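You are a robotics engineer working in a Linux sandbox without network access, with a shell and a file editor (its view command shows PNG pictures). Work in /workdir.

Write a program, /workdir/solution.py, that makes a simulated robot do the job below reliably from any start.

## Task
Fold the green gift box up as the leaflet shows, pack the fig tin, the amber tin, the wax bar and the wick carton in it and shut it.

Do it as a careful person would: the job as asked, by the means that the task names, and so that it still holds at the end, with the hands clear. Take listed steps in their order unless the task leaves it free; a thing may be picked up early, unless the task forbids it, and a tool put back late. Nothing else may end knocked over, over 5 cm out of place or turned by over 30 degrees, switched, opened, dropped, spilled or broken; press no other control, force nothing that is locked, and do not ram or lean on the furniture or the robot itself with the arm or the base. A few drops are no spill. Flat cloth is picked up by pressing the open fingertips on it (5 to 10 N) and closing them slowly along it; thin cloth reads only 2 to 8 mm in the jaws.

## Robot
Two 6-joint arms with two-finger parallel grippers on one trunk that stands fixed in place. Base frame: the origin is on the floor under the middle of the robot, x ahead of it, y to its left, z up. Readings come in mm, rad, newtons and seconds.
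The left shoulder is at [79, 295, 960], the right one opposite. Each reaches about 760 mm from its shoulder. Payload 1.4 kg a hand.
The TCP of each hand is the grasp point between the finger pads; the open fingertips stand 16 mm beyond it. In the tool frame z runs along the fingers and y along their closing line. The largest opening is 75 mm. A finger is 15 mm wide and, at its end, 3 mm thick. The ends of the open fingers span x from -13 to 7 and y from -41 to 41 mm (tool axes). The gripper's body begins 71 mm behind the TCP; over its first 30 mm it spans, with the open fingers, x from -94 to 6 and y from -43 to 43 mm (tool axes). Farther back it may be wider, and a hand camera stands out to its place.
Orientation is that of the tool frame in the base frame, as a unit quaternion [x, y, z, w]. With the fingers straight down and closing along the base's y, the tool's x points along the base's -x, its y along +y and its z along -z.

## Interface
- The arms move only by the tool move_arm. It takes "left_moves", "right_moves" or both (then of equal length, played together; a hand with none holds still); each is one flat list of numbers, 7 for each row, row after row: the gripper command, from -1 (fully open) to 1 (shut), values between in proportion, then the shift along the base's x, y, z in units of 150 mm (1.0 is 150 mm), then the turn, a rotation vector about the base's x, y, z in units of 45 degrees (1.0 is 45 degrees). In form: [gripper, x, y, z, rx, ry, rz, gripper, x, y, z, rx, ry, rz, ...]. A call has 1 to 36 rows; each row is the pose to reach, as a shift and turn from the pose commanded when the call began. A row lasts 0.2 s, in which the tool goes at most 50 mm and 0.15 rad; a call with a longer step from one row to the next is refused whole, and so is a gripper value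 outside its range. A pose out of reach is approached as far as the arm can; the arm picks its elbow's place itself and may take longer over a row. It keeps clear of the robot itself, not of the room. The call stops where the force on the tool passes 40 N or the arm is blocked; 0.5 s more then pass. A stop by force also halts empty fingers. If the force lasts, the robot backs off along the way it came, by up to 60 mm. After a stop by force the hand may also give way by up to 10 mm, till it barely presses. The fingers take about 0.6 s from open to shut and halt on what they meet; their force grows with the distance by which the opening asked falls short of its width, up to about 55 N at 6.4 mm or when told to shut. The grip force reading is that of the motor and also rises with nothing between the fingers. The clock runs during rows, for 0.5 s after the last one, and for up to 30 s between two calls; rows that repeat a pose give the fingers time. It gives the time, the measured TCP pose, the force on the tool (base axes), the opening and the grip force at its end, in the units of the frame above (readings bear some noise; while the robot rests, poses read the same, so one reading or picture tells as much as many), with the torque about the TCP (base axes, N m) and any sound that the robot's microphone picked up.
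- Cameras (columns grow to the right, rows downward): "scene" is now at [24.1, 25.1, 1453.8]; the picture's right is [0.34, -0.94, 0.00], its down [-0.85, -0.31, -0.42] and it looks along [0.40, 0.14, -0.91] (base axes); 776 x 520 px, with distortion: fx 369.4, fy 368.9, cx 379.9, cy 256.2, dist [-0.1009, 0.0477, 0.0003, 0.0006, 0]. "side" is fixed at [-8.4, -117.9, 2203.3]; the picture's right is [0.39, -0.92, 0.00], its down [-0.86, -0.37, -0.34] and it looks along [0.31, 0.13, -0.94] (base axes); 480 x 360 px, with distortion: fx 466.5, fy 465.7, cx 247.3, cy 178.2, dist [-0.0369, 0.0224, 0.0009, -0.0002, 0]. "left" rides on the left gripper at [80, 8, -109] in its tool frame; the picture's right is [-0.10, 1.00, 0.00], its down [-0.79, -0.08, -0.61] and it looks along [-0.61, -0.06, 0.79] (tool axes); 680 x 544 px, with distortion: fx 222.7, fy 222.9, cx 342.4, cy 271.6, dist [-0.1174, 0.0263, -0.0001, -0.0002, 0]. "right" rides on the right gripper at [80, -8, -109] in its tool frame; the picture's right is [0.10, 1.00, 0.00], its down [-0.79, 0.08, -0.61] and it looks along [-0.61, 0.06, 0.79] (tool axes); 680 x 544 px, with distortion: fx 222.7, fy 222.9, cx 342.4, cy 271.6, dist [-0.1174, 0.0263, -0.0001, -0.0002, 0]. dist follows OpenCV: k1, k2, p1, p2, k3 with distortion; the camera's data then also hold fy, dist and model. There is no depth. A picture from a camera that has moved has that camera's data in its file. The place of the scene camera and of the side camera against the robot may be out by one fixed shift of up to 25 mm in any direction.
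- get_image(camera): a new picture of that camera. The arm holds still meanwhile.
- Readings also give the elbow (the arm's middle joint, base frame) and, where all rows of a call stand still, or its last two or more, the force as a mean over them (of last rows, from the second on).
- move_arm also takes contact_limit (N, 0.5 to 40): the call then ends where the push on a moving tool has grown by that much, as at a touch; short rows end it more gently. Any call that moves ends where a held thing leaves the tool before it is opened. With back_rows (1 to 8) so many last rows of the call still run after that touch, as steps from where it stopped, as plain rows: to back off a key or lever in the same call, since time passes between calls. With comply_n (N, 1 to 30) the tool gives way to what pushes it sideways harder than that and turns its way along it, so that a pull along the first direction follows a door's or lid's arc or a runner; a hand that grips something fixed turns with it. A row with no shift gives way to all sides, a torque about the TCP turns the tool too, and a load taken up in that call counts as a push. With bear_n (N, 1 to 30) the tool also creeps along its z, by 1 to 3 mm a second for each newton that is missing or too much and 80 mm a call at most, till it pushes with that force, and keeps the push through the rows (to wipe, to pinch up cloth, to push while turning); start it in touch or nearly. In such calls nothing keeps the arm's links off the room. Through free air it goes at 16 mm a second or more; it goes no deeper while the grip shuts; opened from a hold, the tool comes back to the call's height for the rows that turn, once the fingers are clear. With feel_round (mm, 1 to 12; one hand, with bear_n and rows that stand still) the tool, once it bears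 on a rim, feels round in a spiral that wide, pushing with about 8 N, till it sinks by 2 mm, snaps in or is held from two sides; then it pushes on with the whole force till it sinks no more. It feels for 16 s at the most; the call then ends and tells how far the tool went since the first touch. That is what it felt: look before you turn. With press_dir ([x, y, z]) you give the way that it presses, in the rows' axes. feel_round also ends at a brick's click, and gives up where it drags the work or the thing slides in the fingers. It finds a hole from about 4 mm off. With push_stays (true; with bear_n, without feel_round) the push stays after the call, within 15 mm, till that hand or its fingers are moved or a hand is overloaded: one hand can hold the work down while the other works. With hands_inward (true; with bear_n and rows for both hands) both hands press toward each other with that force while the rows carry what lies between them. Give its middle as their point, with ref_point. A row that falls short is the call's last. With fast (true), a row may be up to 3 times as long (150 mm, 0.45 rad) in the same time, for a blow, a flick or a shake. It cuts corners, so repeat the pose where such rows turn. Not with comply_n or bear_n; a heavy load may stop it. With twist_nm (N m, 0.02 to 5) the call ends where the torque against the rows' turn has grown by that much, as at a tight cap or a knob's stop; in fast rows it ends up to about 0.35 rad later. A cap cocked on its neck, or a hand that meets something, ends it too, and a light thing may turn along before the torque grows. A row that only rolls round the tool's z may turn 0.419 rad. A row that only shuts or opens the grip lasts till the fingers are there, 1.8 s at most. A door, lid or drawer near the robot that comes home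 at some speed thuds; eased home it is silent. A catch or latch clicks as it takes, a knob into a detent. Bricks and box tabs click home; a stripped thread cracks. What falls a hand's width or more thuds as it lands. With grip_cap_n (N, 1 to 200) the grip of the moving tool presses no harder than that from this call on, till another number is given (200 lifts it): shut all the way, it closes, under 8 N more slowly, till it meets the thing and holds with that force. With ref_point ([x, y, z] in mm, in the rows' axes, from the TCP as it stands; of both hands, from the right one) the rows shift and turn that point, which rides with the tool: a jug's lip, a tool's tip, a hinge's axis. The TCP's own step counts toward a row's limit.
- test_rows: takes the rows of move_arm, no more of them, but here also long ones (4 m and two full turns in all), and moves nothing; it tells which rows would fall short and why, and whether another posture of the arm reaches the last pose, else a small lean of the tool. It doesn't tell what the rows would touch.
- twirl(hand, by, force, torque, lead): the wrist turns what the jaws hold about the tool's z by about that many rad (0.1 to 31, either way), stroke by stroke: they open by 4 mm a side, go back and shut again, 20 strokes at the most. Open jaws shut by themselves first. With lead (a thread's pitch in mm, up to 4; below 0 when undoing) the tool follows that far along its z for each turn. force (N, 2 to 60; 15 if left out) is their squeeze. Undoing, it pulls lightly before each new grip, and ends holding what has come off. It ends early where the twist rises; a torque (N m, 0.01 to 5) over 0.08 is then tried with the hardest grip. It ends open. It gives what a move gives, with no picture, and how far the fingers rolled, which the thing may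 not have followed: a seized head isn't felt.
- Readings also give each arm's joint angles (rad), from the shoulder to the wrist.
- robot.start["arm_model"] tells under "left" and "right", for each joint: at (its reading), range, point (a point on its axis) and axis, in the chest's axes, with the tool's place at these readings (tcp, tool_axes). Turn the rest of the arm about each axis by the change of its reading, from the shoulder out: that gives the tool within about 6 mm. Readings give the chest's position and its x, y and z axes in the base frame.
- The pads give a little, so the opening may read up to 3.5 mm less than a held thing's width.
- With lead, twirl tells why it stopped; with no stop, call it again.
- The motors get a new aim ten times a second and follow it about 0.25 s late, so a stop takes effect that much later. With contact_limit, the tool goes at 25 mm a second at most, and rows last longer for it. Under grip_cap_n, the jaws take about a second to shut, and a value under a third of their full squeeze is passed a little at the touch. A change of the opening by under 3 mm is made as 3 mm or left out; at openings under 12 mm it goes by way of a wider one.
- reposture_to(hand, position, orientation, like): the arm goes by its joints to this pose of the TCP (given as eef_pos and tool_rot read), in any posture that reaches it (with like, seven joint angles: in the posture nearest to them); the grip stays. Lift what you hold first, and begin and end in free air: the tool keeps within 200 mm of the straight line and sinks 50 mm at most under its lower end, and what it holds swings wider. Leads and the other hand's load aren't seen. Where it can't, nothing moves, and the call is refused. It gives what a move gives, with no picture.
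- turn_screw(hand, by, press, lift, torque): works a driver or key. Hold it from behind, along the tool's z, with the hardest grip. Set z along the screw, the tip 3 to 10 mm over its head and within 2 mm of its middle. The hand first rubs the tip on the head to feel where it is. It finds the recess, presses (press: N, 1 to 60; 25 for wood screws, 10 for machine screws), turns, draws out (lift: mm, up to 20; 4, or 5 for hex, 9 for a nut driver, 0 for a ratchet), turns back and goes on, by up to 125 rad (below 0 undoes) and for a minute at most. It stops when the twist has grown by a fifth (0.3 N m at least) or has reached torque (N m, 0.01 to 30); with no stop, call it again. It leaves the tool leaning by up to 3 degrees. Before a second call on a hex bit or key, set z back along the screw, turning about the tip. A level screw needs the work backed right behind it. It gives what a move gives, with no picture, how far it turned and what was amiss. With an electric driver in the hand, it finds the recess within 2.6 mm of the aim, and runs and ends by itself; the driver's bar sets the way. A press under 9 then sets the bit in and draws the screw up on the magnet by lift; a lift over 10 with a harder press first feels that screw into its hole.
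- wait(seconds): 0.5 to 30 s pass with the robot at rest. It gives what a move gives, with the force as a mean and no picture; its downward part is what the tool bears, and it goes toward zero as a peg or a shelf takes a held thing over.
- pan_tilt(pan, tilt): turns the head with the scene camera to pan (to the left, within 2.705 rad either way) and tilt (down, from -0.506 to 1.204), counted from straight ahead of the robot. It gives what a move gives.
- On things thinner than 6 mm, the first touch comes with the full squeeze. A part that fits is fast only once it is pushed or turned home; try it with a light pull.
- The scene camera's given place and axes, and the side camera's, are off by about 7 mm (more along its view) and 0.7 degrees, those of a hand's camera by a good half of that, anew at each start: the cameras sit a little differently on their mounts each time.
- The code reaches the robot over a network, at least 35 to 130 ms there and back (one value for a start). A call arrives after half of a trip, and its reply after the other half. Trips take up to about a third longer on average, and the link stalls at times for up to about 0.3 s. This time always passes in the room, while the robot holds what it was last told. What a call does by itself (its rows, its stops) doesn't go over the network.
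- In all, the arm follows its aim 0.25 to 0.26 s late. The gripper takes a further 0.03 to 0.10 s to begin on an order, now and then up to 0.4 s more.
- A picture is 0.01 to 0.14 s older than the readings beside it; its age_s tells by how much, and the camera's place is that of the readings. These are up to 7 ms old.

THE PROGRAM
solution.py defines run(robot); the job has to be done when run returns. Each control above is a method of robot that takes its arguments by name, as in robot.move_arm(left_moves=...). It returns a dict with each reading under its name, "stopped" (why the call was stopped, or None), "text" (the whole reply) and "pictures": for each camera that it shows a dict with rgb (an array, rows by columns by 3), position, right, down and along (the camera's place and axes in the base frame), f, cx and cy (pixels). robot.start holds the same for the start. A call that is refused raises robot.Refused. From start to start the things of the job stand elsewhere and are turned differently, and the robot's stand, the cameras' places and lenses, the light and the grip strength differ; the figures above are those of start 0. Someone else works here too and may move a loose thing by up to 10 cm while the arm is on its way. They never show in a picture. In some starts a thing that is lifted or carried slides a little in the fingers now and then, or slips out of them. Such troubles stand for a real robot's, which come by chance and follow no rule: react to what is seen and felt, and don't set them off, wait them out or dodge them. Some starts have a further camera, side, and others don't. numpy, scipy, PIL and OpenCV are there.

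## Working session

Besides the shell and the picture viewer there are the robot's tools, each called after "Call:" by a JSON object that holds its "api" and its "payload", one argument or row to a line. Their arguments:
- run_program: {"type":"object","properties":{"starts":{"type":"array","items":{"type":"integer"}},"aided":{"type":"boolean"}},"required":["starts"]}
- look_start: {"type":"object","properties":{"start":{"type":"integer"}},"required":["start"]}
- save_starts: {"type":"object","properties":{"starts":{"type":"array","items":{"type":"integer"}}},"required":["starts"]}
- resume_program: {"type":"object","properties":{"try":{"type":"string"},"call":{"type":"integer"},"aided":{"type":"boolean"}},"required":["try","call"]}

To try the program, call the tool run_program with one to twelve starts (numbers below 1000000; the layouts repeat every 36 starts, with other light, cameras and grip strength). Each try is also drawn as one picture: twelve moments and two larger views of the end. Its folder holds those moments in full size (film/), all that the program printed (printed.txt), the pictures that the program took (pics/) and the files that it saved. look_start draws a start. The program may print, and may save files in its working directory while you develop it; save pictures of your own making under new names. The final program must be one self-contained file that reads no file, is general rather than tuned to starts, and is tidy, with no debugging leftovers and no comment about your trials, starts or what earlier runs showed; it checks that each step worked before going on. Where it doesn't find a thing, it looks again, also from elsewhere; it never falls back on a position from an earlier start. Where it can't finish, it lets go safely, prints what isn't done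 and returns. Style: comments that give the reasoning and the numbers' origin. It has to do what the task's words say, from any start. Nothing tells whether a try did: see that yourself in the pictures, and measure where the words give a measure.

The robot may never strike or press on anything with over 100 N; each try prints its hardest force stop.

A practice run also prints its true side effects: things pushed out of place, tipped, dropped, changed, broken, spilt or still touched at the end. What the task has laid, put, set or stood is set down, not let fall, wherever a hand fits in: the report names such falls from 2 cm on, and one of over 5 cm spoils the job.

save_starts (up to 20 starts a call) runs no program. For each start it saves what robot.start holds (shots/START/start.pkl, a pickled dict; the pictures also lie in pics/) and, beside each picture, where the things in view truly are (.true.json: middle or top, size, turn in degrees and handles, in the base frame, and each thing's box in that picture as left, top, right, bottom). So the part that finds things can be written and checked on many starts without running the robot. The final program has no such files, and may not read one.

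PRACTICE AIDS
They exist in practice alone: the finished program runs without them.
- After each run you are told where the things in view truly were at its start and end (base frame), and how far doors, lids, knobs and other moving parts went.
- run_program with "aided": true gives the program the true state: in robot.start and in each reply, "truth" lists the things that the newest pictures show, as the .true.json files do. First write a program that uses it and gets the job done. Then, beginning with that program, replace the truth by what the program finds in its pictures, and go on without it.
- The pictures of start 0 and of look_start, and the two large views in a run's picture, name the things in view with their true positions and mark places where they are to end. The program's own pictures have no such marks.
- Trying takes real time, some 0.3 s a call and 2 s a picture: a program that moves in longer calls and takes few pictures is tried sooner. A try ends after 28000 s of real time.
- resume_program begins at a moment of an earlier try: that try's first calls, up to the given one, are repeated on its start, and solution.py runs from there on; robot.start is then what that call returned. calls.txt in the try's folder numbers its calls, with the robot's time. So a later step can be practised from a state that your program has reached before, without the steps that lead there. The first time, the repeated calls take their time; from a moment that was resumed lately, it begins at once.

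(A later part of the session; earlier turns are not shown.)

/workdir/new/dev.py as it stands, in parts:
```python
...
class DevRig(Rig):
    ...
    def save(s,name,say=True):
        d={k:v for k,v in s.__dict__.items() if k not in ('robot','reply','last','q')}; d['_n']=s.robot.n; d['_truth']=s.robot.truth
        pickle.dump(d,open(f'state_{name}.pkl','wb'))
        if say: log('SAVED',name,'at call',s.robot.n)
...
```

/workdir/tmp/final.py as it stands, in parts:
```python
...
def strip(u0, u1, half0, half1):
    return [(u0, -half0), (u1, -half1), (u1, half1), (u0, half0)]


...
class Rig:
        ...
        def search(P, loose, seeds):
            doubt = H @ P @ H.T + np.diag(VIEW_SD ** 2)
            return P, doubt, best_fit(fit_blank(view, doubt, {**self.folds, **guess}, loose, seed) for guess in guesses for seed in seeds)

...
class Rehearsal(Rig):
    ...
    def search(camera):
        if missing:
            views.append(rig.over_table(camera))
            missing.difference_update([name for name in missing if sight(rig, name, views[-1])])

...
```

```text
truly, parts that move: green gift box inner wall turns from 90 (shut) to 0 (open) degrees: -0 at the start, -0 to 109 on the way, 90.5 at the end; green gift box wall top turns from 90 (shut) to 0 (open) degrees: -0 at the start, -0 to 99.1 on the way, 88.6 at the end; green gift box front wall turns from 90 (shut) to 0 (open) degrees: -0 at the start, -0.3 to 90.6 on the way, 89.4 at the end; green gift box right front ear turns from 90 (shut) to 0 (open) degrees: -0 at the start, -27.9 to 167 on the way, 89.6 at the end; green gift box left front ear turns from 90 (shut) to 0 (open) degrees: -0 at the start, -72.1 to 171.7 on the way, 89.6 at the end; green gift box right side turns from 90 (shut) to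 0 (open) degrees: -0 at the start, -0 to 148.4 on the way, 89.5 at the end; green gift box left side turns from 90 (shut) to 0 (open) degrees: -0 at the start, -0 to 160 on the way, 89.3 at the end; green gift box left back ear turns from 90 (shut) to 0 (open) degrees: 0 at the start, -72 to 170.2 on the way, 89.9 at the end
The box is folded, packed and shut.

start 363: the program ran to its end; ended at 856 s after 468 calls; force stops 0; side effects: none; picture: runs/127_start363/film.png
truly, at the start (base frame, mm): green gift box middle [465.0, -108.0, 741.0], turned -93.0 degrees; fig tin middle [721.0, -292.0, 749.0], turned -63.0 degrees; green gift box inside top [467.0, -108.0, 742.0], turned -93.0 degrees; amber tin middle [493.0, -373.0, 749.0], turned 46.0 degrees; wax bar middle [359.0, 144.0, 749.0], turned 155.0 degrees; wick carton middle [522.0, 118.0, 749.0], turned 65.0 degrees; green gift box left front ear middle [380.0, 8.0, 741.0], turned to -0.0 degrees (shut 90.0, open 0.0); green gift box inner wall middle [322.0, -99.0, 741.0], turned to -0.0 degrees (shut 90.0, open 0.0); green gift box wall top middle [349.0, -101.0, 741.0], turned to -0.0 degrees (shut 90.0, open 0.0); green gift box front wall middle [376.0, -103.0, 741.0], turned to -0.0 degrees (shut 90.0, open 0.0); green gift box left side middle [472.0, 2.0, 741.0], turned to -0.0 degrees (shut 90.0, open 0.0); green gift box right front ear middle [367.0, -213.0, 741.0], turned to -0.0 degrees (shut 90.0, open 0.0); green gift box left back ear middle [561.0, -3.0, 741.0], turned to 0.0 degrees (shut 90.0, open 0.0); green gift box right side middle [459.0, -218.0, 741.0], turned to -0.0 degrees (shut 90.0, open 0.0); green gift box back wall middle [555.0, -113.0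, 741.0], turned to -0.0 degrees (shut 90.0, open 0.0)
truly, at the end (base frame, mm): green gift box middle [357.0, 24.0, 741.0], turned -178.0 degrees; fig tin middle [315.0, 49.0, 752.0], turned 12.0 degrees; green gift box inside top [357.0, 22.0, 742.0], turned -178.0 degrees; amber tin middle [317.0, -8.0, 752.0], turned 137.0 degrees; wax bar middle [403.0, 25.0, 751.0], turned 92.0 degrees; wick carton middle [360.0, 26.0, 751.0], turned -88.0 degrees; green gift box wall top middle [355.0, 87.0, 790.0], turned to 88.2 degrees (shut 90.0, open 0.0); green gift box front wall middle [355.0, 90.0, 766.0], turned to 89.4 degrees (shut 90.0, open 0.0); green gift box inner wall middle [355.0, 83.0, 766.0], turned to 90.9 degrees (shut 90.0, open 0.0); green gift box lid flap middle [355.0, 80.0, 765.0], turned to 85.4 degrees (shut 90.0, open 0.0); green gift box left front ear middle [412.0, 88.0, 765.0], turned to 89.6 degrees (shut 90.0, open 0.0); green gift box right front ear middle [298.0, 85.0, 765.0], turned to 89.6 degrees (shut 90.0, open 0.0); green gift box back wall middle [358.0, -43.0, 766.0], turned to 87.6 degrees (shut 90.0, open 0.0); green gift box left back ear middle [418.0, -38.0, 765.0], turned to 89.4 degrees (shut 90.0, open 0.0); green gift box right back ear middle [299.0, -41.0, 765.0], turned to 89.7 degrees (shut 90.0, open 0.0); green gift box lid middle [357.0, 18.0, 788.0], turned to 94.4 degrees (shut 90.0, open 0.0)
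truly, parts that move: green gift box left front ear turns from 90 (shut) to 0 (open) degrees: -0 at the start, -76.9 to 171.3 on the way, 89.6 at the end; green gift box inner wall turns from 90 (shut) to 0 (open) degrees: -0 at the start, -0 to 108.1 on the way, 90.9 at the end; green gift box wall top turns from 90 (shut) to 0 (open) degrees: -0 at the start, -0 to 101.1 on the way, 88.2 at the end; green gift box front wall turns from 90 (shut) to 0 (open) degrees: -0 at the start, -0 to 90.6 on the way, 89.4 at the end; green gift box left side turns from 90 (shut) to 0 (open) degrees: -0 at the start, -0 to 161.3 on the way, 90 at the end; green gift box right front ear turns from 90 (shut) to 0 (open) degrees: -0 at the start, -32.7 to 172 on the way, 89.6 at the end; green gift box left back ear turns from 90 (shut) to 0 (open) degrees: 0 at the start, -76.8 to 172 on the way, 89.4 at the end; green gift box right side turns from 90 (shut) to 0 (open) degrees: -0 at the start, -0 to 149.5 on the way, 91.4 at the end
fold the right side: the right side lies too flat for a finger to get under it
put the wick carton aside: the left arm is too short
The box is folded, packed and shut.

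start 364: the program ran to its end; ended at 725 s after 395 calls; force stops 0; side effects: none; picture: runs/127_start364/film.png
truly, at the start (base frame, mm): green gift box middle [315.0, -25.0, 741.0], turned -67.0 degrees; fig tin middle [580.0, -297.0, 749.0], turned -171.0 degrees; green gift box inside top [316.0, -25.0, 742.0], turned -67.0 degrees; amber tin middle [396.0, -219.0, 749.0], turned -125.0 degrees; wax bar middle [302.0, 232.0, 749.0], turned 153.0 degrees; wick carton middle [486.0, 304.0, 749.0], turned 164.0 degrees; green gift box left back ear middle [355.0, 111.0, 741.0], turned to 0.0 degrees (shut 90.0, open 0.0); green gift box left side middle [272.0, 77.0, 741.0], turned to 0.0 degrees (shut 90.0, open 0.0); green gift box left lid wing middle [441.0, 136.0, 741.0], turned to 0.0 degrees (shut 90.0, open 0.0); green gift box back wall middle [398.0, 9.0, 741.0], turned to -0.0 degrees (shut 90.0, open 0.0); green gift box left front ear middle [188.0, 41.0, 741.0], turned to -0.0 degrees (shut 90.0, open 0.0); green gift box right side middle [357.0, -128.0, 741.0], turned to -0.0 degrees (shut 90.0, open 0.0); green gift box right front ear middle [272.0, -163.0, 741.0], turned to -0.0 degrees (shut 90.0, open 0.0); green gift box lid middle [477.0, 42.0, 741.0], turned to -0.0 degrees (shut 90.0, open 0.0); green gift box front wall middle [232.0, -60.0, 741.0], turned to -0.0 degrees (shut 90.0, open 0.0); green gift box wall top middle [207.0, -70.0, 741.0], turned to -0.0 degrees (shut 90.0, open 0.0)
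truly, at the end (base frame, mm): green gift box middle [348.0, 20.0, 741.0], turned -180.0 degrees; fig tin middle [307.0, 45.0, 752.0], turned -81.0 degrees; green gift box inside top [348.0, 19.0, 742.0], turned -180.0 degrees; amber tin middle [307.0, -11.0, 752.0], turned -119.0 degrees; wax bar middle [395.0, 18.0, 751.0], turned 90.0 degrees; wick carton middle [352.0, 19.0, 751.0], turned 90.0 degrees; green gift box wall top middle [348.0, 83.0, 790.0], turned to 88.0 degrees (shut 90.0, open 0.0); green gift box front wall middle [348.0, 86.0, 766.0], turned to 89.4 degrees (shut 90.0, open 0.0); green gift box inner wall middle [348.0, 80.0, 766.0], turned to 91.1 degrees (shut 90.0, open 0.0); green gift box lid flap middle [348.0, 76.0, 766.0], turned to 85.8 degrees (shut 90.0, open 0.0); green gift box left front ear middle [405.0, 83.0, 766.0], turned to 89.6 degrees (shut 90.0, open 0.0); green gift box right front ear middle [291.0, 83.0, 765.0], turned to 89.6 degrees (shut 90.0, open 0.0); green gift box back wall middle [348.0, -46.0, 766.0], turned to 87.6 degrees (shut 90.0, open 0.0); green gift box left back ear middle [408.0, -42.0, 765.0], turned to 89.7 degrees (shut 90.0, open 0.0); green gift box right back ear middle [289.0, -42.0, 765.0], turned to 89.8 degrees (shut 90.0, open 0.0); green gift box lid middle [348.0, 14.0, 788.0], turned to 94.0 degrees (shut 90.0, open 0.0)
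truly, parts that move: green gift box left back ear turns from 90 (shut) to 0 (open) degrees: 0 at the start, -74.4 to 171.2 on the way, 89.7 at the end; green gift box left side turns from 90 (shut) to 0 (open) degrees: 0 at the start, 0 to 160.7 on the way, 89.6 at the end; green gift box left lid wing turns from 90 (shut) to 0 (open) degrees: 0 at the start, 0 to 172 on the way, 95.1 at the end; green gift box back wall turns from 90 (shut) to 0 (open) degrees: -0 at the start, -0.6 to 90.6 on the way, 87.6 at the end; green gift box left front ear turns from 90 (shut) to 0 (open) degrees: -0 at the start, -74.4 to 172 on the way, 89.6 at the end; green gift box right side turns from 90 (shut) to 0 (open) degrees: -0 at the start, -0 to 159.3 on the way, 91 at the end; green gift box right front ear turns from 90 (shut) to 0 (open) degrees: -0 at the start, -67.5 to 171.3 on the way, 89.6 at the end; green gift box lid turns from 90 (shut) to 0 (open) degrees: -0 at the start, -1.9 to 94 on the way, 94 at the end
The box is folded, packed and shut.

start 365: the program ran to its end; ended at 765 s after 417 calls; force stops 0; side effects: none; picture: runs/127_start365/film.png
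truly, at the start (base frame, mm): green gift box middle [393.0, 9.0, 741.0], turned -87.0 degrees; fig tin middle [394.0, -256.0, 749.0], turned -8.0 degrees; green gift box inside top [394.0, 9.0, 742.0], turned -87.0 degrees; amber tin middle [289.0, -238.0, 749.0], turned 72.0 degrees; wax bar middle [336.0, 375.0, 749.0], turned -24.0 degrees; wick carton middle [324.0, 214.0, 749.0], turned -25.0 degrees; green gift box right front ear middle [307.0, -106.0, 741.0], turned to -0.0 degrees (shut 90.0, open 0.0); green gift box left side middle [387.0, 120.0, 741.0], turned to -0.0 degrees (shut 90.0, open 0.0); green gift box left front ear middle [295.0, 115.0, 741.0], turned to -0.0 degrees (shut 90.0, open 0.0); green gift box right side middle [399.0, -101.0, 741.0], turned to -0.0 degrees (shut 90.0, open 0.0); green gift box left back ear middle [476.0, 124.0, 741.0], turned to 0.0 degrees (shut 90.0, open 0.0); green gift box front wall middle [303.0, 4.0, 741.0], turned to -0.0 degrees (shut 90.0, open 0.0); green gift box wall top middle [276.0, 3.0, 741.0], turned to -0.0 degrees (shut 90.0, open 0.0); green gift box inner wall middle [249.0, 1.0, 741.0], turned to -0.0 degrees (shut 90.0, open 0.0); green gift box right back ear middle [488.0, -96.0, 741.0], turned to 0.0 degrees (shut 90.0, open 0.0); green gift box back wall middle [483.0, 14.0, 741.0], turned to -0.0 degrees (shut 90.0, open 0.0)
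truly, at the end (base frame, mm): green gift box middle [360.0, 49.0, 741.0], turned -177.0 degrees; fig tin middle [317.0, 74.0, 752.0], turned -24.0 degrees; green gift box inside top [360.0, 48.0, 742.0], turned -177.0 degrees; amber tin middle [320.0, 13.0, 752.0], turned 65.0 degrees; wax bar middle [407.0, 52.0, 751.0], turned -86.0 degrees; wick carton middle [365.0, 49.0, 751.0], turned -87.0 degrees; green gift box wall top middle [357.0, 112.0, 790.0], turned to 86.8 degrees (shut 90.0, open 0.0); green gift box front wall middle [356.0, 115.0, 766.0], turned to 89.4 degrees (shut 90.0, open 0.0); green gift box inner wall middle [357.0, 109.0, 766.0], turned to 92.4 degrees (shut 90.0, open 0.0); green gift box lid flap middle [357.0, 105.0, 766.0], turned to 85.8 degrees (shut 90.0, open 0.0); green gift box left front ear middle [414.0, 115.0, 766.0], turned to 89.6 degrees (shut 90.0, open 0.0); green gift box lid middle [361.0, 43.0, 788.0], turned to 93.9 degrees (shut 90.0, open 0.0); green gift box left lid wing middle [441.0, 50.0, 770.0], turned to 94.9 degrees (shut 90.0, open 0.0); green gift box left side middle [447.0, 54.0, 766.0], turned to 89.6 degrees (shut 90.0, open 0.0); green gift box back wall middle [364.0, -17.0, 766.0], turned to 87.6 degrees (shut 90.0, open 0.0); green gift box right lid wing middle [280.0, 41.0, 770.0], turned to 96.0 degrees (shut 90.0, open 0.0)
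truly, parts that move: green gift box right front ear turns from 90 (shut) to 0 (open) degrees: -0 at the start, -50 to 170.5 on the way, 89.6 at the end; green gift box left side turns from 90 (shut) to 0 (open) degrees: -0 at the start, -0 to 160.2 on the way, 89.6 at the end; green gift box left front ear turns from 90 (shut) to 0 (open) degrees: -0 at the start, -73 to 172 on the way, 89.6 at the end; green gift box right side turns from 90 (shut) to 0 (open) degrees: -0 at the start, -0 to 154 on the way, 91.5 at the end; green gift box left back ear turns from 90 (shut) to 0 (open) degrees: 0 at the start, -72.9 to 171.4 on the way, 89.8 at the end; green gift box front wall turns from 90 (shut) to 0 (open) degrees: -0 at the start, -0 to 90.6 on the way, 89.4 at the end; green gift box wall top turns from 90 (shut) to 0 (open) degrees: -0 at the start, -0 to 101.1 on the way, 86.8 at the end; green gift box inner wall turns from 90 (shut) to 0 (open) degrees: -0 at the start, -0 to 109 on the way, 92.4 at the end
The box is folded, packed and shut.

start 366: the program ran to its end; ended at 755 s after 407 calls; force stops 0; side effects: none; picture: runs/127_start366/film.png
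truly, at the start (base frame, mm): green gift box middle [452.0, 56.0, 741.0], turned -96.0 degrees; fig tin middle [293.0, -136.0, 749.0], turned -91.0 degrees; green gift box inside top [453.0, 56.0, 742.0], turned -96.0 degrees; amber tin middle [443.0, -251.0, 749.0], turned -137.0 degrees; wax bar middle [427.0, 352.0, 749.0], turned -59.0 degrees; wick carton middle [290.0, 281.0, 749.0], turned 99.0 degrees; green gift box right front ear middle [349.0, -44.0, 741.0], turned to -0.0 degrees (shut 90.0, open 0.0); green gift box right side middle [440.0, -54.0, 741.0], turned to -0.0 degrees (shut 90.0, open 0.0); green gift box wall top middle [335.0, 68.0, 741.0], turned to -0.0 degrees (shut 90.0, open 0.0); green gift box front wall middle [362.0, 65.0, 741.0], turned to -0.0 degrees (shut 90.0, open 0.0); green gift box inner wall middle [309.0, 71.0, 741.0], turned to -0.0 degrees (shut 90.0, open 0.0); green gift box left front ear middle [372.0, 175.0, 741.0], turned to -0.0 degrees (shut 90.0, open 0.0); green gift box right back ear middle [529.0, -63.0, 741.0], turned to 0.0 degrees (shut 90.0, open 0.0); green gift box left side middle [463.0, 166.0, 741.0], turned to -0.0 degrees (shut 90.0, open 0.0); green gift box back wall middle [541.0, 47.0, 741.0], turned to -0.0 degrees (shut 90.0, open 0.0); green gift box left back ear middle [552.0, 156.0, 741.0], turned to 0.0 degrees (shut 90.0, open 0.0)
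truly, at the end (base frame, mm): green gift box middle [319.0, 48.0, 741.0], turned -171.0 degrees; fig tin middle [275.0, 67.0, 752.0], turned 21.0 degrees; green gift box inside top [319.0, 46.0, 742.0], turned -171.0 degrees; amber tin middle [283.0, 13.0, 752.0], turned -144.0 degrees; wax bar middle [368.0, 56.0, 751.0], turned -81.0 degrees; wick carton middle [326.0, 49.0, 751.0], turned 100.0 degrees; green gift box wall top middle [309.0, 110.0, 790.0], turned to 88.7 degrees (shut 90.0, open 0.0); green gift box left front ear middle [365.0, 119.0, 766.0], turned to 89.6 degrees (shut 90.0, open 0.0); green gift box front wall middle [308.0, 113.0, 766.0], turned to 89.4 degrees (shut 90.0, open 0.0); green gift box inner wall middle [309.0, 106.0, 766.0], turned to 90.4 degrees (shut 90.0, open 0.0); green gift box lid flap middle [310.0, 103.0, 766.0], turned to 85.9 degrees (shut 90.0, open 0.0); green gift box right front ear middle [253.0, 101.0, 765.0], turned to 89.6 degrees (shut 90.0, open 0.0); green gift box lid middle [320.0, 41.0, 788.0], turned to 93.9 degrees (shut 90.0, open 0.0); green gift box left side middle [404.0, 61.0, 766.0], turned to 89.6 degrees (shut 90.0, open 0.0); green gift box left lid wing middle [399.0, 57.0, 770.0], turned to 94.7 degrees (shut 90.0, open 0.0); green gift box back wall middle [330.0, -18.0, 766.0], turned to 87.6 degrees (shut 90.0, open 0.0)
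truly, parts that move: green gift box right front ear turns from 90 (shut) to 0 (open) degrees: -0 at the start, -56.1 to 172 on the way, 89.6 at the end; green gift box right side turns from 90 (shut) to 0 (open) degrees: -0 at the start, -0 to 155.7 on the way, 91 at the end; green gift box wall top turns from 90 (shut) to 0 (open) degrees: -0 at the start, -0 to 98.6 on the way, 88.7 at the end; green gift box front wall turns from 90 (shut) to 0 (open) degrees: -0 at the start, -0 to 90.6 on the way, 89.4 at the end; green gift box inner wall turns from 90 (shut) to 0 (open) degrees: -0 at the start, -0 to 100.5 on the way, 90.4 at the end; green gift box left front ear turns from 90 (shut) to 0 (open) degrees: -0 at the start, -37.4 to 172 on the way, 89.6 at the end; green gift box right back ear turns from 90 (shut) to 0 (open) degrees: 0 at the start, -56 to 171.3 on the way, 90 at the end; green gift box left side turns from 90 (shut) to 0 (open) degrees: -0 at the start, -0 to 150.8 on the way, 89.6 at the end
The box is folded, packed and shut.

start 367: the program ran to its end; ended at 786 s after 423 calls; force stops 0; side effects: none; picture: runs/127_start367/film.png
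truly, at the start (base frame, mm): green gift box middle [319.0, 57.0, 741.0], turned -84.0 degrees; fig tin middle [292.0, -195.0, 749.0], turned 154.0 degrees; green gift box inside top [321.0, 57.0, 742.0], turned -84.0 degrees; amber tin middle [441.0, -216.0, 749.0], turned 28.0 degrees; wax bar middle [503.0, 298.0, 749.0], turned 22.0 degrees; wick carton middle [368.0, 387.0, 749.0], turned 40.0 degrees; green gift box right side middle [330.0, -53.0, 741.0], turned to 0.0 degrees (shut 90.0, open 0.0); green gift box left side middle [308.0, 167.0, 741.0], turned to 0.0 degrees (shut 90.0, open 0.0); green gift box left back ear middle [397.0, 176.0, 741.0], turned to 0.0 degrees (shut 90.0, open 0.0); green gift box right front ear middle [238.0, -62.0, 741.0], turned to -0.0 degrees (shut 90.0, open 0.0); green gift box right back ear middle [419.0, -44.0, 741.0], turned to 0.0 degrees (shut 90.0, open 0.0); green gift box left front ear middle [217.0, 158.0, 741.0], turned to -0.0 degrees (shut 90.0, open 0.0); green gift box front wall middle [230.0, 48.0, 741.0], turned to -0.0 degrees (shut 90.0, open 0.0); green gift box back wall middle [409.0, 66.0, 741.0], turned to -0.0 degrees (shut 90.0, open 0.0); green gift box left lid wing middle [487.0, 175.0, 741.0], turned to 0.0 degrees (shut 90.0, open 0.0); green gift box wall top middle [203.0, 46.0, 741.0], turned to -0.0 degrees (shut 90.0, open 0.0)
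truly, at the end (base frame, mm): green gift box middle [347.0, 33.0, 741.0], turned -171.0 degrees; fig tin middle [301.0, 52.0, 752.0], turned -104.0 degrees; green gift box inside top [347.0, 31.0, 742.0], turned -171.0 degrees; amber tin middle [310.0, -7.0, 752.0], turned 110.0 degrees; wax bar middle [395.0, 41.0, 751.0], turned -81.0 degrees; wick carton middle [354.0, 32.0, 751.0], turned -81.0 degrees; green gift box wall top middle [337.0, 95.0, 790.0], turned to 91.2 degrees (shut 90.0, open 0.0); green gift box front wall middle [337.0, 98.0, 766.0], turned to 89.4 degrees (shut 90.0, open 0.0); green gift box left front ear middle [394.0, 104.0, 766.0], turned to 89.6 degrees (shut 90.0, open 0.0); green gift box inner wall middle [338.0, 92.0, 766.0], turned to 87.9 degrees (shut 90.0, open 0.0); green gift box lid flap middle [338.0, 88.0, 766.0], turned to 85.7 degrees (shut 90.0, open 0.0); green gift box right front ear middle [281.0, 86.0, 766.0], turned to 89.6 degrees (shut 90.0, open 0.0); green gift box back wall middle [358.0, -33.0, 766.0], turned to 87.7 degrees (shut 90.0, open 0.0); green gift box right back ear middle [298.0, -38.0, 766.0], turned to 90.7 degrees (shut 90.0, open 0.0); green gift box left back ear middle [416.0, -19.0, 766.0], turned to 90.6 degrees (shut 90.0, open 0.0); green gift box lid middle [348.0, 27.0, 788.0], turned to 94.0 degrees (shut 90.0, open 0.0)
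truly, parts that move: green gift box right side turns from 90 (shut) to 0 (open) degrees: 0 at the start, 0 to 160.1 on the way, 89.6 at the end; green gift box left side turns from 90 (shut) to 0 (open) degrees: 0 at the start, 0 to 161.2 on the way, 89.4 at the end; green gift box left back ear turns from 90 (shut) to 0 (open) degrees: 0 at the start, -76.6 to 172 on the way, 90.6 at the end; green gift box right front ear turns from 90 (shut) to 0 (open) degrees: -0 at the start, -72.4 to 172 on the way, 89.6 at the end; green gift box right back ear turns from 90 (shut) to 0 (open) degrees: 0 at the start, -72.4 to 170.9 on the way, 90.7 at the end; green gift box left front ear turns from 90 (shut) to 0 (open) degrees: -0 at the start, -76.6 to 172 on the way, 89.6 at the end; green gift box front wall turns from 90 (shut) to 0 (open) degrees: -0 at the start, -0 to 90.6 on the way, 89.4 at the end; green gift box back wall turns from 90 (shut) to 0 (open) degrees: -0 at the start, -0.2 to 90.6 on the way, 87.7 at the end
The box is folded, packed and shut.

start 368: the program ran to its end; ended at 830 s after 436 calls; force stops 0; side effects: none; picture: runs/127_start368/film.png
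truly, at the start (base frame, mm): green gift box middle [397.0, -114.0, 741.0], turned -101.0 degrees; fig tin middle [461.0, -307.0, 749.0], turned 156.0 degrees; green gift box inside top [399.0, -115.0, 742.0], turned -101.0 degrees; amber tin middle [269.0, -334.0, 749.0], turned 68.0 degrees; wax bar middle [468.0, 130.0, 749.0], turned 54.0 degrees; wick carton middle [256.0, 108.0, 749.0], turned 127.0 degrees; green gift box left front ear middle [328.0, 11.0, 741.0], turned to -0.0 degrees (shut 90.0, open 0.0); green gift box inner wall middle [256.0, -87.0, 741.0], turned to -0.0 degrees (shut 90.0, open 0.0); green gift box wall top middle [282.0, -92.0, 741.0], turned to -0.0 degrees (shut 90.0, open 0.0); green gift box front wall middle [309.0, -97.0, 741.0], turned to -0.0 degrees (shut 90.0, open 0.0); green gift box left side middle [418.0, -6.0, 741.0], turned to -0.0 degrees (shut 90.0, open 0.0); green gift box right front ear middle [286.0, -205.0, 741.0], turned to -0.0 degrees (shut 90.0, open 0.0); green gift box right side middle [376.0, -223.0, 741.0], turned to -0.0 degrees (shut 90.0, open 0.0); green gift box right back ear middle [464.0, -240.0, 741.0], turned to 0.0 degrees (shut 90.0, open 0.0); green gift box left back ear middle [506.0, -23.0, 741.0], turned to 0.0 degrees (shut 90.0, open 0.0); green gift box back wall middle [486.0, -132.0, 741.0], turned to -0.0 degrees (shut 90.0, open 0.0)
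truly, at the end (base frame, mm): green gift box middle [356.0, 23.0, 741.0], turned -177.0 degrees; fig tin middle [314.0, 47.0, 752.0], turned -127.0 degrees; green gift box inside top [356.0, 21.0, 742.0], turned -177.0 degrees; amber tin middle [318.0, -12.0, 752.0], turned 80.0 degrees; wax bar middle [404.0, 23.0, 751.0], turned -87.0 degrees; wick carton middle [361.0, 21.0, 751.0], turned -86.0 degrees; green gift box wall top middle [353.0, 86.0, 790.0], turned to 90.1 degrees (shut 90.0, open 0.0); green gift box front wall middle [353.0, 88.0, 766.0], turned to 89.4 degrees (shut 90.0, open 0.0); green gift box inner wall middle [353.0, 82.0, 766.0], turned to 89.0 degrees (shut 90.0, open 0.0); green gift box lid flap middle [354.0, 78.0, 767.0], turned to 86.1 degrees (shut 90.0, open 0.0); green gift box left front ear middle [410.0, 88.0, 765.0], turned to 89.6 degrees (shut 90.0, open 0.0); green gift box right front ear middle [297.0, 83.0, 765.0], turned to 89.6 degrees (shut 90.0, open 0.0); green gift box back wall middle [360.0, -44.0, 766.0], turned to 87.6 degrees (shut 90.0, open 0.0); green gift box right back ear middle [300.0, -43.0, 765.0], turned to 89.5 degrees (shut 90.0, open 0.0); green gift box left back ear middle [419.0, -37.0, 765.0], turned to 89.4 degrees (shut 90.0, open 0.0); green gift box lid middle [357.0, 16.0, 788.0], turned to 93.6 degrees (shut 90.0, open 0.0)
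truly, parts that move: green gift box left front ear turns from 90 (shut) to 0 (open) degrees: -0 at the start, -74.5 to 172 on the way, 89.6 at the end; green gift box inner wall turns from 90 (shut) to 0 (open) degrees: -0 at the start, -0 to 97.3 on the way, 89 at the end; green gift box wall top turns from 90 (shut) to 0 (open) degrees: -0 at the start, -0 to 101 on the way, 90.1 at the end; green gift box front wall turns from 90 (shut) to 0 (open) degrees: -0 at the start, -0.7 to 90.6 on the way, 89.4 at the end; green gift box left side turns from 90 (shut) to 0 (open) degrees: -0 at the start, -0 to 160.7 on the way, 90 at the end; green gift box right front ear turns from 90 (shut) to 0 (open) degrees: -0 at the start, -74.3 to 172 on the way, 89.6 at the end; green gift box right side turns from 90 (shut) to 0 (open) degrees: -0 at the start, -0 to 160.6 on the way, 91.4 at the end; green gift box right back ear turns from 90 (shut) to 0 (open) degrees: 0 at the start, -74.2 to 169.4 on the way, 89.5 at the end
The box is folded, packed and shut.

start 369: the program ran to its end; ended at 854 s after 460 calls; force stops 0; side effects: none; picture: runs/127_start369/film.png
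truly, at the start (base frame, mm): green gift box middle [320.0, -16.0, 741.0], turned -79.0 degrees; fig tin middle [387.0, -310.0, 749.0], turned 8.0 degrees; green gift box inside top [322.0, -16.0, 742.0], turned -79.0 degrees; amber tin middle [301.0, -214.0, 749.0], turned -139.0 degrees; wax bar middle [429.0, 226.0, 749.0], turned -132.0 degrees; wick carton middle [262.0, 250.0, 749.0], turned -155.0 degrees; green gift box left side middle [300.0, 93.0, 741.0], turned to -0.0 degrees (shut 90.0, open 0.0); green gift box right side middle [341.0, -125.0, 741.0], turned to 0.0 degrees (shut 90.0, open 0.0); green gift box left back ear middle [388.0, 109.0, 741.0], turned to 0.0 degrees (shut 90.0, open 0.0); green gift box right back ear middle [428.0, -108.0, 741.0], turned to 0.0 degrees (shut 90.0, open 0.0); green gift box right front ear middle [250.0, -142.0, 741.0], turned to -0.0 degrees (shut 90.0, open 0.0); green gift box left front ear middle [209.0, 75.0, 741.0], turned to -0.0 degrees (shut 90.0, open 0.0); green gift box back wall middle [409.0, 0.0, 741.0], turned to -0.0 degrees (shut 90.0, open 0.0); green gift box left lid wing middle [477.0, 116.0, 741.0], turned to 0.0 degrees (shut 90.0, open 0.0); green gift box front wall middle [232.0, -33.0, 741.0], turned to -0.0 degrees (shut 90.0, open 0.0); green gift box right lid wing middle [514.0, -82.0, 741.0], turned to 0.0 degrees (shut 90.0, open 0.0)
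truly, at the end (base frame, mm): green gift box middle [361.0, 13.0, 741.0], turned 179.0 degrees; fig tin middle [320.0, 39.0, 752.0], turned 15.0 degrees; green gift box inside top [361.0, 12.0, 742.0], turned 179.0 degrees; amber tin middle [321.0, -20.0, 752.0], turned -114.0 degrees; wax bar middle [410.0, 11.0, 751.0], turned -91.0 degrees; wick carton middle [366.0, 12.0, 751.0], turned 90.0 degrees; green gift box wall top middle [361.0, 76.0, 790.0], turned to 87.2 degrees (shut 90.0, open 0.0); green gift box front wall middle [361.0, 79.0, 766.0], turned to 89.4 degrees (shut 90.0, open 0.0); green gift box inner wall middle [361.0, 73.0, 766.0], turned to 91.9 degrees (shut 90.0, open 0.0); green gift box left front ear middle [419.0, 76.0, 766.0], turned to 89.6 degrees (shut 90.0, open 0.0); green gift box lid flap middle [361.0, 69.0, 765.0], turned to 85.2 degrees (shut 90.0, open 0.0); green gift box right front ear middle [305.0, 77.0, 765.0], turned to 89.6 degrees (shut 90.0, open 0.0); green gift box back wall middle [360.0, -53.0, 766.0], turned to 87.6 degrees (shut 90.0, open 0.0); green gift box right back ear middle [301.0, -49.0, 765.0], turned to 89.6 degrees (shut 90.0, open 0.0); green gift box left back ear middle [420.0, -50.0, 765.0], turned to 89.4 degrees (shut 90.0, open 0.0); green gift box lid middle [361.0, 7.0, 787.0], turned to 94.6 degrees (shut 90.0, open 0.0)
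truly, parts that move: green gift box left side turns from 90 (shut) to 0 (open) degrees: -0 at the start, -0 to 160.1 on the way, 89.1 at the end; green gift box right side turns from 90 (shut) to 0 (open) degrees: 0 at the start, 0 to 160.2 on the way, 91.1 at the end; green gift box left back ear turns from 90 (shut) to 0 (open) degrees: 0 at the start, -71.4 to 172 on the way, 89.4 at the end; green gift box right back ear turns from 90 (shut) to 0 (open) degrees: 0 at the start, -72.8 to 170.3 on the way, 89.6 at the end; green gift box right front ear turns from 90 (shut) to 0 (open) degrees: -0 at the start, -72.8 to 172 on the way, 89.6 at the end; green gift box left front ear turns from 90 (shut) to 0 (open) degrees: -0 at the start, -71.5 to 172 on the way, 89.6 at the end; green gift box back wall turns from 90 (shut) to 0 (open) degrees: -0 at the start, -0.4 to 90.6 on the way, 87.6 at the end; green gift box left lid wing turns from 90 (shut) to 0 (open) degrees: 0 at the start, 0 to 172 on the way, 94.3 at the end
The box is folded, packed and shut.

start 370: the program ran to its end; ended at 865 s after 480 calls; force stops 1, the hardest at 66 N; side effects: none; picture: runs/127_start370/film.png
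truly, at the start (base frame, mm): green gift box middle [457.0, 58.0, 741.0], turned -80.0 degrees; fig tin middle [488.0, -224.0, 749.0], turned 65.0 degrees; green gift box inside top [459.0, 58.0, 742.0], turned -80.0 degrees; amber tin middle [647.0, -113.0, 749.0], turned 134.0 degrees; wax bar middle [417.0, 336.0, 749.0], turned -176.0 degrees; wick carton middle [320.0, 345.0, 749.0], turned -124.0 degrees; green gift box left side middle [437.0, 166.0, 741.0], turned to -0.0 degrees (shut 90.0, open 0.0); green gift box left front ear middle [347.0, 149.0, 741.0], turned to -0.0 degrees (shut 90.0, open 0.0); green gift box left back ear middle [525.0, 182.0, 741.0], turned to 0.0 degrees (shut 90.0, open 0.0); kettle switch middle [558.0, -687.0, 838.0], turned to 0.0 degrees (shut 0.0, open 14.0); green gift box front wall middle [369.0, 41.0, 741.0], turned to -0.0 degrees (shut 90.0, open 0.0); green gift box wall top middle [342.0, 36.0, 741.0], turned to -0.0 degrees (shut 90.0, open 0.0); green gift box left lid wing middle [615.0, 189.0, 741.0], turned to 0.0 degrees (shut 90.0, open 0.0); green gift box inner wall middle [316.0, 31.0, 741.0], turned to -0.0 degrees (shut 90.0, open 0.0); kettle lid middle [655.0, -635.0, 1015.0], turned to -0.0 degrees (shut 0.0, open 82.0); green gift box back wall middle [546.0, 74.0, 741.0], turned to -0.0 degrees (shut 90.0, open 0.0)
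truly, at the end (base frame, mm): green gift box middle [332.0, 109.0, 741.0], turned -175.0 degrees; fig tin middle [288.0, 129.0, 752.0], turned 148.0 degrees; green gift box inside top [332.0, 108.0, 742.0], turned -175.0 degrees; amber tin middle [293.0, 74.0, 752.0], turned -123.0 degrees; wax bar middle [381.0, 115.0, 751.0], turned 94.0 degrees; wick carton middle [337.0, 110.0, 751.0], turned 96.0 degrees; green gift box wall top middle [326.0, 172.0, 790.0], turned to 84.6 degrees (shut 90.0, open 0.0); green gift box left front ear middle [383.0, 177.0, 766.0], turned to 89.6 degrees (shut 90.0, open 0.0); green gift box front wall middle [326.0, 175.0, 766.0], turned to 89.4 degrees (shut 90.0, open 0.0); green gift box inner wall middle [326.0, 169.0, 766.0], turned to 94.5 degrees (shut 90.0, open 0.0); green gift box lid flap middle [327.0, 165.0, 768.0], turned to 86.4 degrees (shut 90.0, open 0.0); green gift box lid middle [332.0, 103.0, 789.0], turned to 93.4 degrees (shut 90.0, open 0.0); green gift box right front ear middle [270.0, 167.0, 765.0], turned to 89.6 degrees (shut 90.0, open 0.0); green gift box left lid wing middle [412.0, 113.0, 770.0], turned to 96.7 degrees (shut 90.0, open 0.0); green gift box left side middle [418.0, 117.0, 766.0], turned to 89.6 degrees (shut 90.0, open 0.0); green gift box right lid wing middle [253.0, 99.0, 771.0], turned to 100.1 degrees (shut 90.0, open 0.0)
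truly, parts that move: green gift box left side turns from 90 (shut) to 0 (open) degrees: -0 at the start, -0 to 149.2 on the way, 89.6 at the end; green gift box left front ear turns from 90 (shut) to 0 (open) degrees: -0 at the start, -23.8 to 170.1 on the way, 89.6 at the end; green gift box left back ear turns from 90 (shut) to 0 (open) degrees: 0 at the start, -24.1 to 172 on the way, 90.2 at the end; kettle switch turns from 0 (shut) to 14 (open) degrees: 0 at the start, 0 to 0 on the way, 0 at the end; green gift box front wall turns from 90 (shut) to 0 (open) degrees: -0 at the start, -1 to 90.7 on the way, 89.4 at the end; green gift box wall top turns from 90 (shut) to 0 (open) degrees: -0 at the start, -0 to 99.7 on the way, 84.6 at the end; green gift box left lid wing turns from 90 (shut) to 0 (open) degrees: 0 at the start, 0 to 172 on the way, 96.7 at the end; green gift box inner wall turns from 90 (shut) to 0 (open) degrees: -0 at the start, -0 to 108.3 on the way, 94.5 at the end
crease the left wing: stopped in row 2 (right hand): the force on the tool passed its limit at 66 N (the readings are from after the stop); the commanded pose is now the measured one
The box is folded, packed and shut.

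start 371: the program ran to its end; ended at 791 s after 429 calls; force stops 0; side effects: none; picture: runs/127_start371/film.png
truly, at the start (base frame, mm): green gift box middle [379.0, 67.0, 741.0], turned -103.0 degrees; fig tin middle [268.0, -127.0, 749.0], turned 0.0 degrees; green gift box inside top [381.0, 67.0, 742.0], turned -103.0 degrees; amber tin middle [564.0, -144.0, 749.0], turned 18.0 degrees; wax bar middle [340.0, 470.0, 749.0], turned 93.0 degrees; wick carton middle [289.0, 317.0, 749.0], turned 162.0 degrees; green gift box right front ear middle [265.0, -20.0, 741.0], turned to -0.0 degrees (shut 90.0, open 0.0); green gift box right side middle [355.0, -41.0, 741.0], turned to -0.0 degrees (shut 90.0, open 0.0); green gift box front wall middle [291.0, 87.0, 741.0], turned to -0.0 degrees (shut 90.0, open 0.0); green gift box wall top middle [265.0, 93.0, 741.0], turned to -0.0 degrees (shut 90.0, open 0.0); green gift box inner wall middle [239.0, 99.0, 741.0], turned to -0.0 degrees (shut 90.0, open 0.0); green gift box right back ear middle [442.0, -60.0, 741.0], turned to 0.0 degrees (shut 90.0, open 0.0); green gift box left front ear middle [313.0, 195.0, 741.0], turned to -0.0 degrees (shut 90.0, open 0.0); green gift box left side middle [403.0, 175.0, 741.0], turned to -0.0 degrees (shut 90.0, open 0.0); green gift box back wall middle [467.0, 48.0, 741.0], turned to -0.0 degrees (shut 90.0, open 0.0); green gift box right lid wing middle [532.0, -69.0, 741.0], turned to 0.0 degrees (shut 90.0, open 0.0)
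truly, at the end (base frame, mm): green gift box middle [320.0, 96.0, 741.0], turned -173.0 degrees; fig tin middle [276.0, 116.0, 752.0], turned 22.0 degrees; green gift box inside top [320.0, 95.0, 742.0], turned -173.0 degrees; amber tin middle [285.0, 60.0, 752.0], turned 71.0 degrees; wax bar middle [368.0, 102.0, 751.0], turned -83.0 degrees; wick carton middle [326.0, 96.0, 751.0], turned 97.0 degrees; green gift box wall top middle [312.0, 159.0, 790.0], turned to 87.2 degrees (shut 90.0, open 0.0); green gift box left front ear middle [369.0, 165.0, 766.0], turned to 89.6 degrees (shut 90.0, open 0.0); green gift box front wall middle [312.0, 161.0, 766.0], turned to 89.4 degrees (shut 90.0, open 0.0); green gift box inner wall middle [313.0, 155.0, 766.0], turned to 91.9 degrees (shut 90.0, open 0.0); green gift box lid flap middle [313.0, 151.0, 768.0], turned to 86.3 degrees (shut 90.0, open 0.0); green gift box left lid wing middle [400.0, 102.0, 770.0], turned to 95.2 degrees (shut 90.0, open 0.0); green gift box left side middle [406.0, 106.0, 766.0], turned to 89.6 degrees (shut 90.0, open 0.0); green gift box lid middle [320.0, 90.0, 789.0], turned to 93.4 degrees (shut 90.0, open 0.0); green gift box right front ear middle [256.0, 152.0, 765.0], turned to 89.6 degrees (shut 90.0, open 0.0); green gift box left back ear middle [386.0, 41.0, 766.0], turned to 89.8 degrees (shut 90.0, open 0.0)
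truly, parts that move: green gift box right front ear turns from 90 (shut) to 0 (open) degrees: -0 at the start, -71.3 to 172 on the way, 89.6 at the end; green gift box right side turns from 90 (shut) to 0 (open) degrees: -0 at the start, -0 to 159.7 on the way, 91.5 at the end; green gift box front wall turns from 90 (shut) to 0 (open) degrees: -0 at the start, -0 to 90.6 on the way, 89.4 at the end; green gift box wall top turns from 90 (shut) to 0 (open) degrees: -0 at the start, -0 to 99.8 on the way, 87.2 at the end; green gift box inner wall turns from 90 (shut) to 0 (open) degrees: -0 at the start, -0 to 109.5 on the way, 91.9 at the end; green gift box right back ear turns from 90 (shut) to 0 (open) degrees: 0 at the start, -71.2 to 172 on the way, 90.3 at the end; green gift box left front ear turns from 90 (shut) to 0 (open) degrees: -0 at the start, -70.4 to 170.6 on the way, 89.6 at the end; green gift box left side turns from 90 (shut) to 0 (open) degrees: -0 at the start, -0 to 159.9 on the way, 89.6 at the end
put the wick carton aside: the wick carton is not where it was
The box is folded, packed and shut.
```

```bash
cd /workdir; ls runs/127_start370 runs/127_start370/film; grep -n -i "stop" runs/127_start370/calls.txt | cut -c1-260 | head; sed -n 1,3p runs/127_start370/calls.txt | cut -c1-200
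```

```text
runs/127_start370:
calls.txt
film
film.png
pics
printed.txt
solution.py

runs/127_start370/film:
00_0s.png
01_60s.png
02_133s.png
03_203s.png
04_295s.png
05_475s.png
06_518s.png
07_602s.png
08_675s.png
09_754s.png
10_856s.png
11_865s.png
1 1.1 s reposture_to
2 2.2 s reposture_to
3 3.4 s pan_tilt
```

```bash
cd /workdir && python - <<'E'
from PIL import Image, ImageDraw
import glob
im=Image.open('runs/127_start370/film.png'); print(im.size)
f=sorted(glob.glob('runs/127_start370/film/*'))[-1]; print(Image.open(f).size)
E
ls runs/127_start370/pics | tr '\n' ' ' | cut -c1-2500; sed -n 325,395p runs/127_start370/calls.txt | tr '\n' ';' | cut -c1-2600
```

```text
(1280, 1000)
(640, 400)
000_left.json 000_left.png 000_right.json 000_right.png 000_scene.json 000_scene.png 000_side.json 000_side.png 004_scene.json 004_scene.png 006_left.json 006_left.png 009_left.json 009_left.png 011_left.json 011_left.png 014_left.json 014_left.png 018_right.json 018_right.png 020_right.json 020_right.png 023_right.json 023_right.png 025_right.json 025_right.png 031_left.json 031_left.png 042_left.json 042_left.png 067_scene.json 067_scene.png 069_right.json 069_right.png 081_right.json 081_right.png 083_right.json 083_right.png 094_right.json 094_right.png 098_left.json 098_left.png 104_left.json 104_left.png 108_right.json 108_right.png 119_right.json 119_right.png 143_scene.json 143_scene.png 153_scene.json 153_scene.png 162_scene.json 162_scene.png 171_scene.json 171_scene.png 180_scene.json 180_scene.png 182_left.json 182_left.png 192_left.json 192_left.png 194_left.json 194_left.png 200_left.json 200_left.png 203_right.json 203_right.png 209_left.json 209_left.png 214_left.json 214_left.png 261_left.json 261_left.png 275_scene.json 275_scene.png 277_left.json 277_left.png 281_scene.json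 281_scene.png 283_right.json 283_right.png 291_scene.json 291_scene.png 293_scene.json 293_scene.png 295_right.json 295_right.png 301_right.json 301_right.png 303_scene.json 303_scene.png 305_scene.json 305_scene.png 307_right.json 307_right.png 313_right.json 313_right.png 315_scene.json 315_scene.png 317_scene.json 317_scene.png 319_right.json 319_right.png 325_right.json 325_right.png 327_scene.json 327_scene.png 329_scene.json 329_scene.png 334_right.json 334_right.png 347_scene.json 347_scene.png 349_right.json 349_right.png 360_right.json 360_right.png 364_left.json 364_left.png 368_scene.json 368_scene.png 373_right.json 373_right.png 384_right.json 384_right.png 387_scene.json 387_scene.png 389_right.json 389_right.png 400_right.json 400_right.png 403_left.json 403_left.png 408_scene.json 408_scene.png 413_right.json 413_right.png 418_right.json 418_right.png 423_right.json 423_right.png 426_left.json 426_left.png 431_scene.json 431_scene.png 436_right.json 436_right.png 441_right.json 441_right.png 446_right.json 446_right.png 449_left.json 449_left.png 454_scene.json 454_scene.png 459_left.json 459_left.png 464_left.json 464_left.png 469_left.json 469_left.png 471_left.json 471_left.png 477_left.json 477_left.png 482_left.json 482_left.png 484_scene.json 484_scene.png 485_scene.json 485_scene.png 486_scene.json 486_scene.png 488_left.json 488_left.png 492_sc
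325 594.9 s get_image;326 598.0 s move_arm;327 599.7 s move_arm;328 601.7 s move_arm;329 601.8 s get_image;330 603.2 s move_arm;331 605.0 s move_arm;332 607.0 s move_arm;333 610.7 s move_arm;334 610.8 s get_image;335 613.4 s move_arm;336 615.0 s move_arm;337 616.2 s move_arm;338 617.8 s move_arm;339 619.6 s move_arm;340 620.8 s move_arm;341 621.9 s move_arm;342 623.9 s move_arm;343 625.5 s move_arm;344 630.4 s move_arm;345 630.5 s get_image;346 637.8 s move_arm;347 637.8 s get_image;348 641.7 s move_arm;349 641.7 s get_image;350 644.4 s move_arm;351 646.0 s move_arm;352 647.1 s move_arm;353 648.7 s move_arm;354 650.0 s move_arm;355 651.2 s move_arm;356 652.4 s move_arm;357 654.3 s move_arm;358 655.9 s move_arm;359 660.9 s move_arm;360 660.9 s get_image;361 668.2 s move_arm;362 669.8 s move_arm;363 669.8 s get_image;364 671.5 s move_arm;365 673.2 s move_arm;366 675.2 s move_arm;367 675.2 s get_image;368 676.7 s move_arm;369 678.5 s move_arm;370 680.3 s move_arm;371 683.0 s move_arm;372 683.1 s get_image;373 684.8 s move_arm;374 686.4 s move_arm;375 689.5 s move_arm;376 696.4 s move_arm;377 696.5 s get_image;378 698.5 s move_arm;379 700.2 s move_arm;380 701.6 s move_arm;381 703.3 s move_arm;382 703.4 s get_image;383 708.4 s move_arm;384 710.0 s move_arm;385 710.0 s get_image;386 711.7 s move_arm;387 713.2 s move_arm;388 715.2 s move_arm;389 715.3 s get_image;390 716.7 s move_arm;391 718.5 s move_arm;392 720.3 s move_arm;393 722.6 s move_arm;394 722.7 s get_image;395 724.6 s move_arm;
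```

View /workdir/runs/127_start370/film.png

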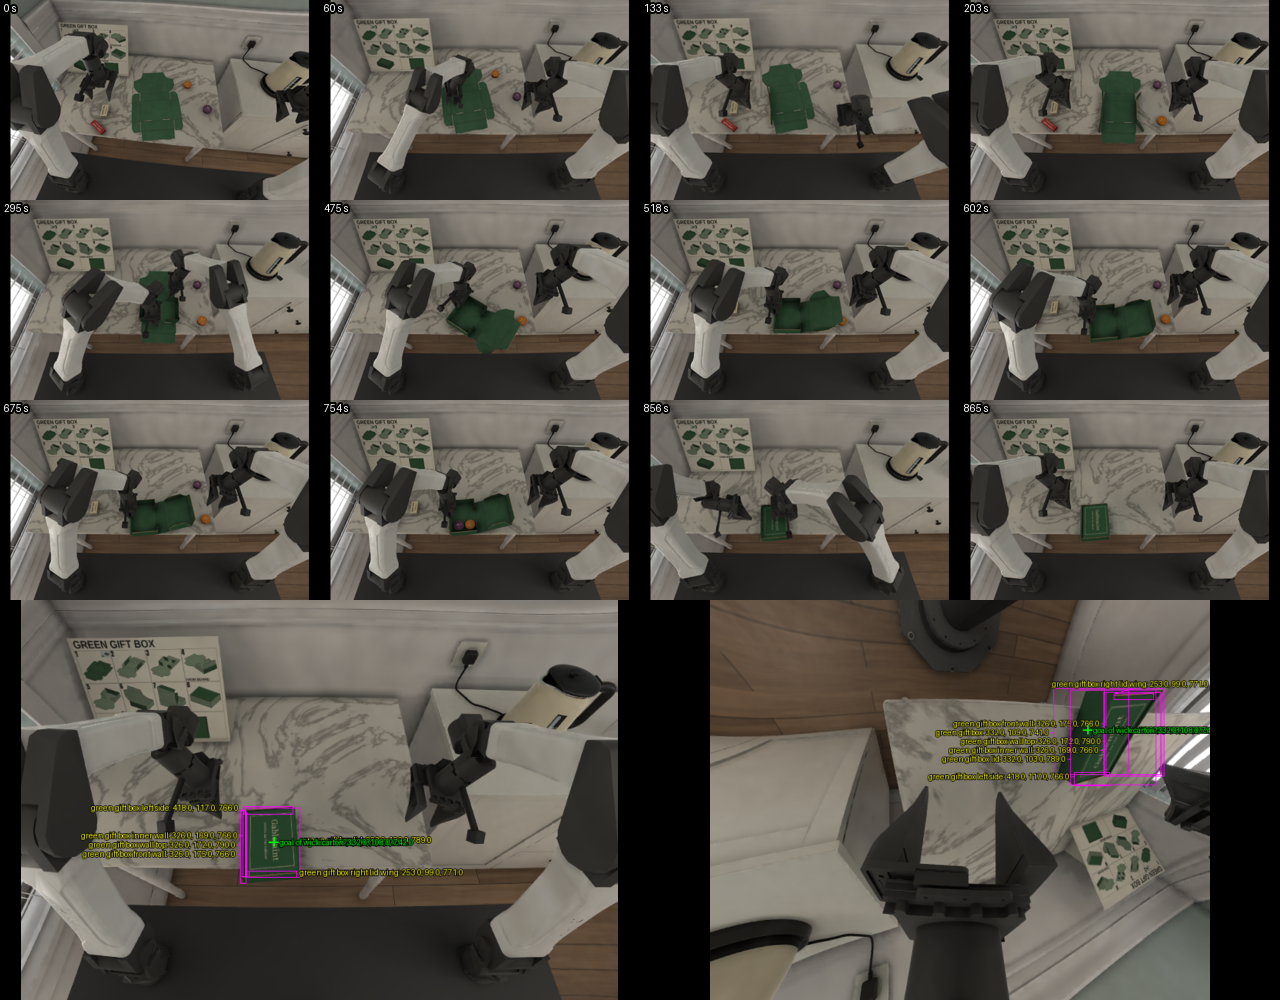

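```bash
cd /workdir && awk '{printf "%s:%s%s ",$1,int($2),($4=="get_image"?"I":($4=="move_arm"?"":"J"))}' runs/127_start370/calls.txt | cut -d' ' -f275-330; python - <<'E'
from PIL import Image
d='runs/127_start370/pics/'
a=Image.open(d+'329_scene.png').crop((230,130,530,370)).resize((500,400)); b=Image.open(d+'334_right.png').resize((500,400)); c=Image.open(d+'347_scene.png').crop((230,130,530,370)).resize((500,400))
im=Image.new('RGB',(1500,400)); [im.paste(x,(500*i,0)) for i,x in enumerate((a,b,c))]; im.save('tmp/v.png')
E
grep -h "BLOCKED.*crease\|crease.*stopped" runs/12[0-6]_*/log.txt runs/12[0-6]_*/printed.txt | cut -c1-150 | sort | uniq -c | head; python - <<'E'
import glob,re
out=[]
for f in glob.glob('/workdir/runs/12[3-6]_*/log.txt'):
    on=None
    for l in open(f):
        if l.startswith('TRY'): on=l if 'crease' in l else None
        m=re.search(r' r \[.*F \[(-?\d+) (-?\d+) (-?\d+)\]',l)
        if on and m: out.append((round(sum(int(v)**2 for v in m.groups())**.5),f.split('/')[3],on[4:26],l.strip()[:100]))
for o in sorted(out,reverse=True)[:8]: print(*o)
E
```

```text
275:509 276:509I 277:513 278:513I 279:517 280:517I 281:519 282:519I 283:520 284:522 285:525 286:527 287:528 288:528I 289:531 290:531I 291:535 292:535I 293:536 294:538 295:540 296:544 297:544I 298:547 299:548 300:550 301:551 302:553 303:555 304:556 305:557 306:558 307:563 308:564J 309:564I 310:568 311:568I 312:571 313:572 314:573 315:575 316:577 317:578 318:579 319:581 320:583 321:587 322:588I 323:593 324:594 325:594I 326:598 327:599 328:601 329:601I 330:603
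      6 crease the right wing: stopped in row 3 (right hand): the force on the tool passed its limit at 40 N (the readings are from after the stop); the comma
      1 crease the right wing: stopped in row 3 (right hand): the force on the tool passed its limit at 41 N (the readings are from after the stop); the comma
29 124_start145 crease the right wing  . 314  r [188 -49 13] is [188 -59 10] F [-0 -21 20] w36.0 g0  rw=121
28 123_start61 crease the right wing  . 298  r [188 -47 1] is [190 -56 5] F [3 -1 28] w25.8 g4  rw=172
27 124_start141 crease the right wing  . 322  r [188 -47 1] is [190 -54 5] F [2 -0 27] w23.9 g0  rw=172
27 123_start60 crease the left wing 0 . 290  r [192 50 12] is [200 39 9] F [-1 -5 27] w36.5 g0 ['stops so far: 1, the hardest at 40 N'] lw
26 124_start76 crease the left wing 0 . 272  r [192 50 12] is [198 41 10] F [-2 -3 26] w36.8 g0  lw=130
26 124_start75 crease the left wing 0 . 282  r [192 50 12] is [193 40 8] F [-2 -4 26] w36.2 g0  lw=131
26 124_start74 crease the right wing  . 302  r [188 -47 1] is [189 -54 5] F [3 0 26] w23.2 g0
26 124_start74 crease the left wing 0 . 256  r [192 50 12] is [195 41 9] F [-1 -5 26] w36.0 g0  lw=131
```

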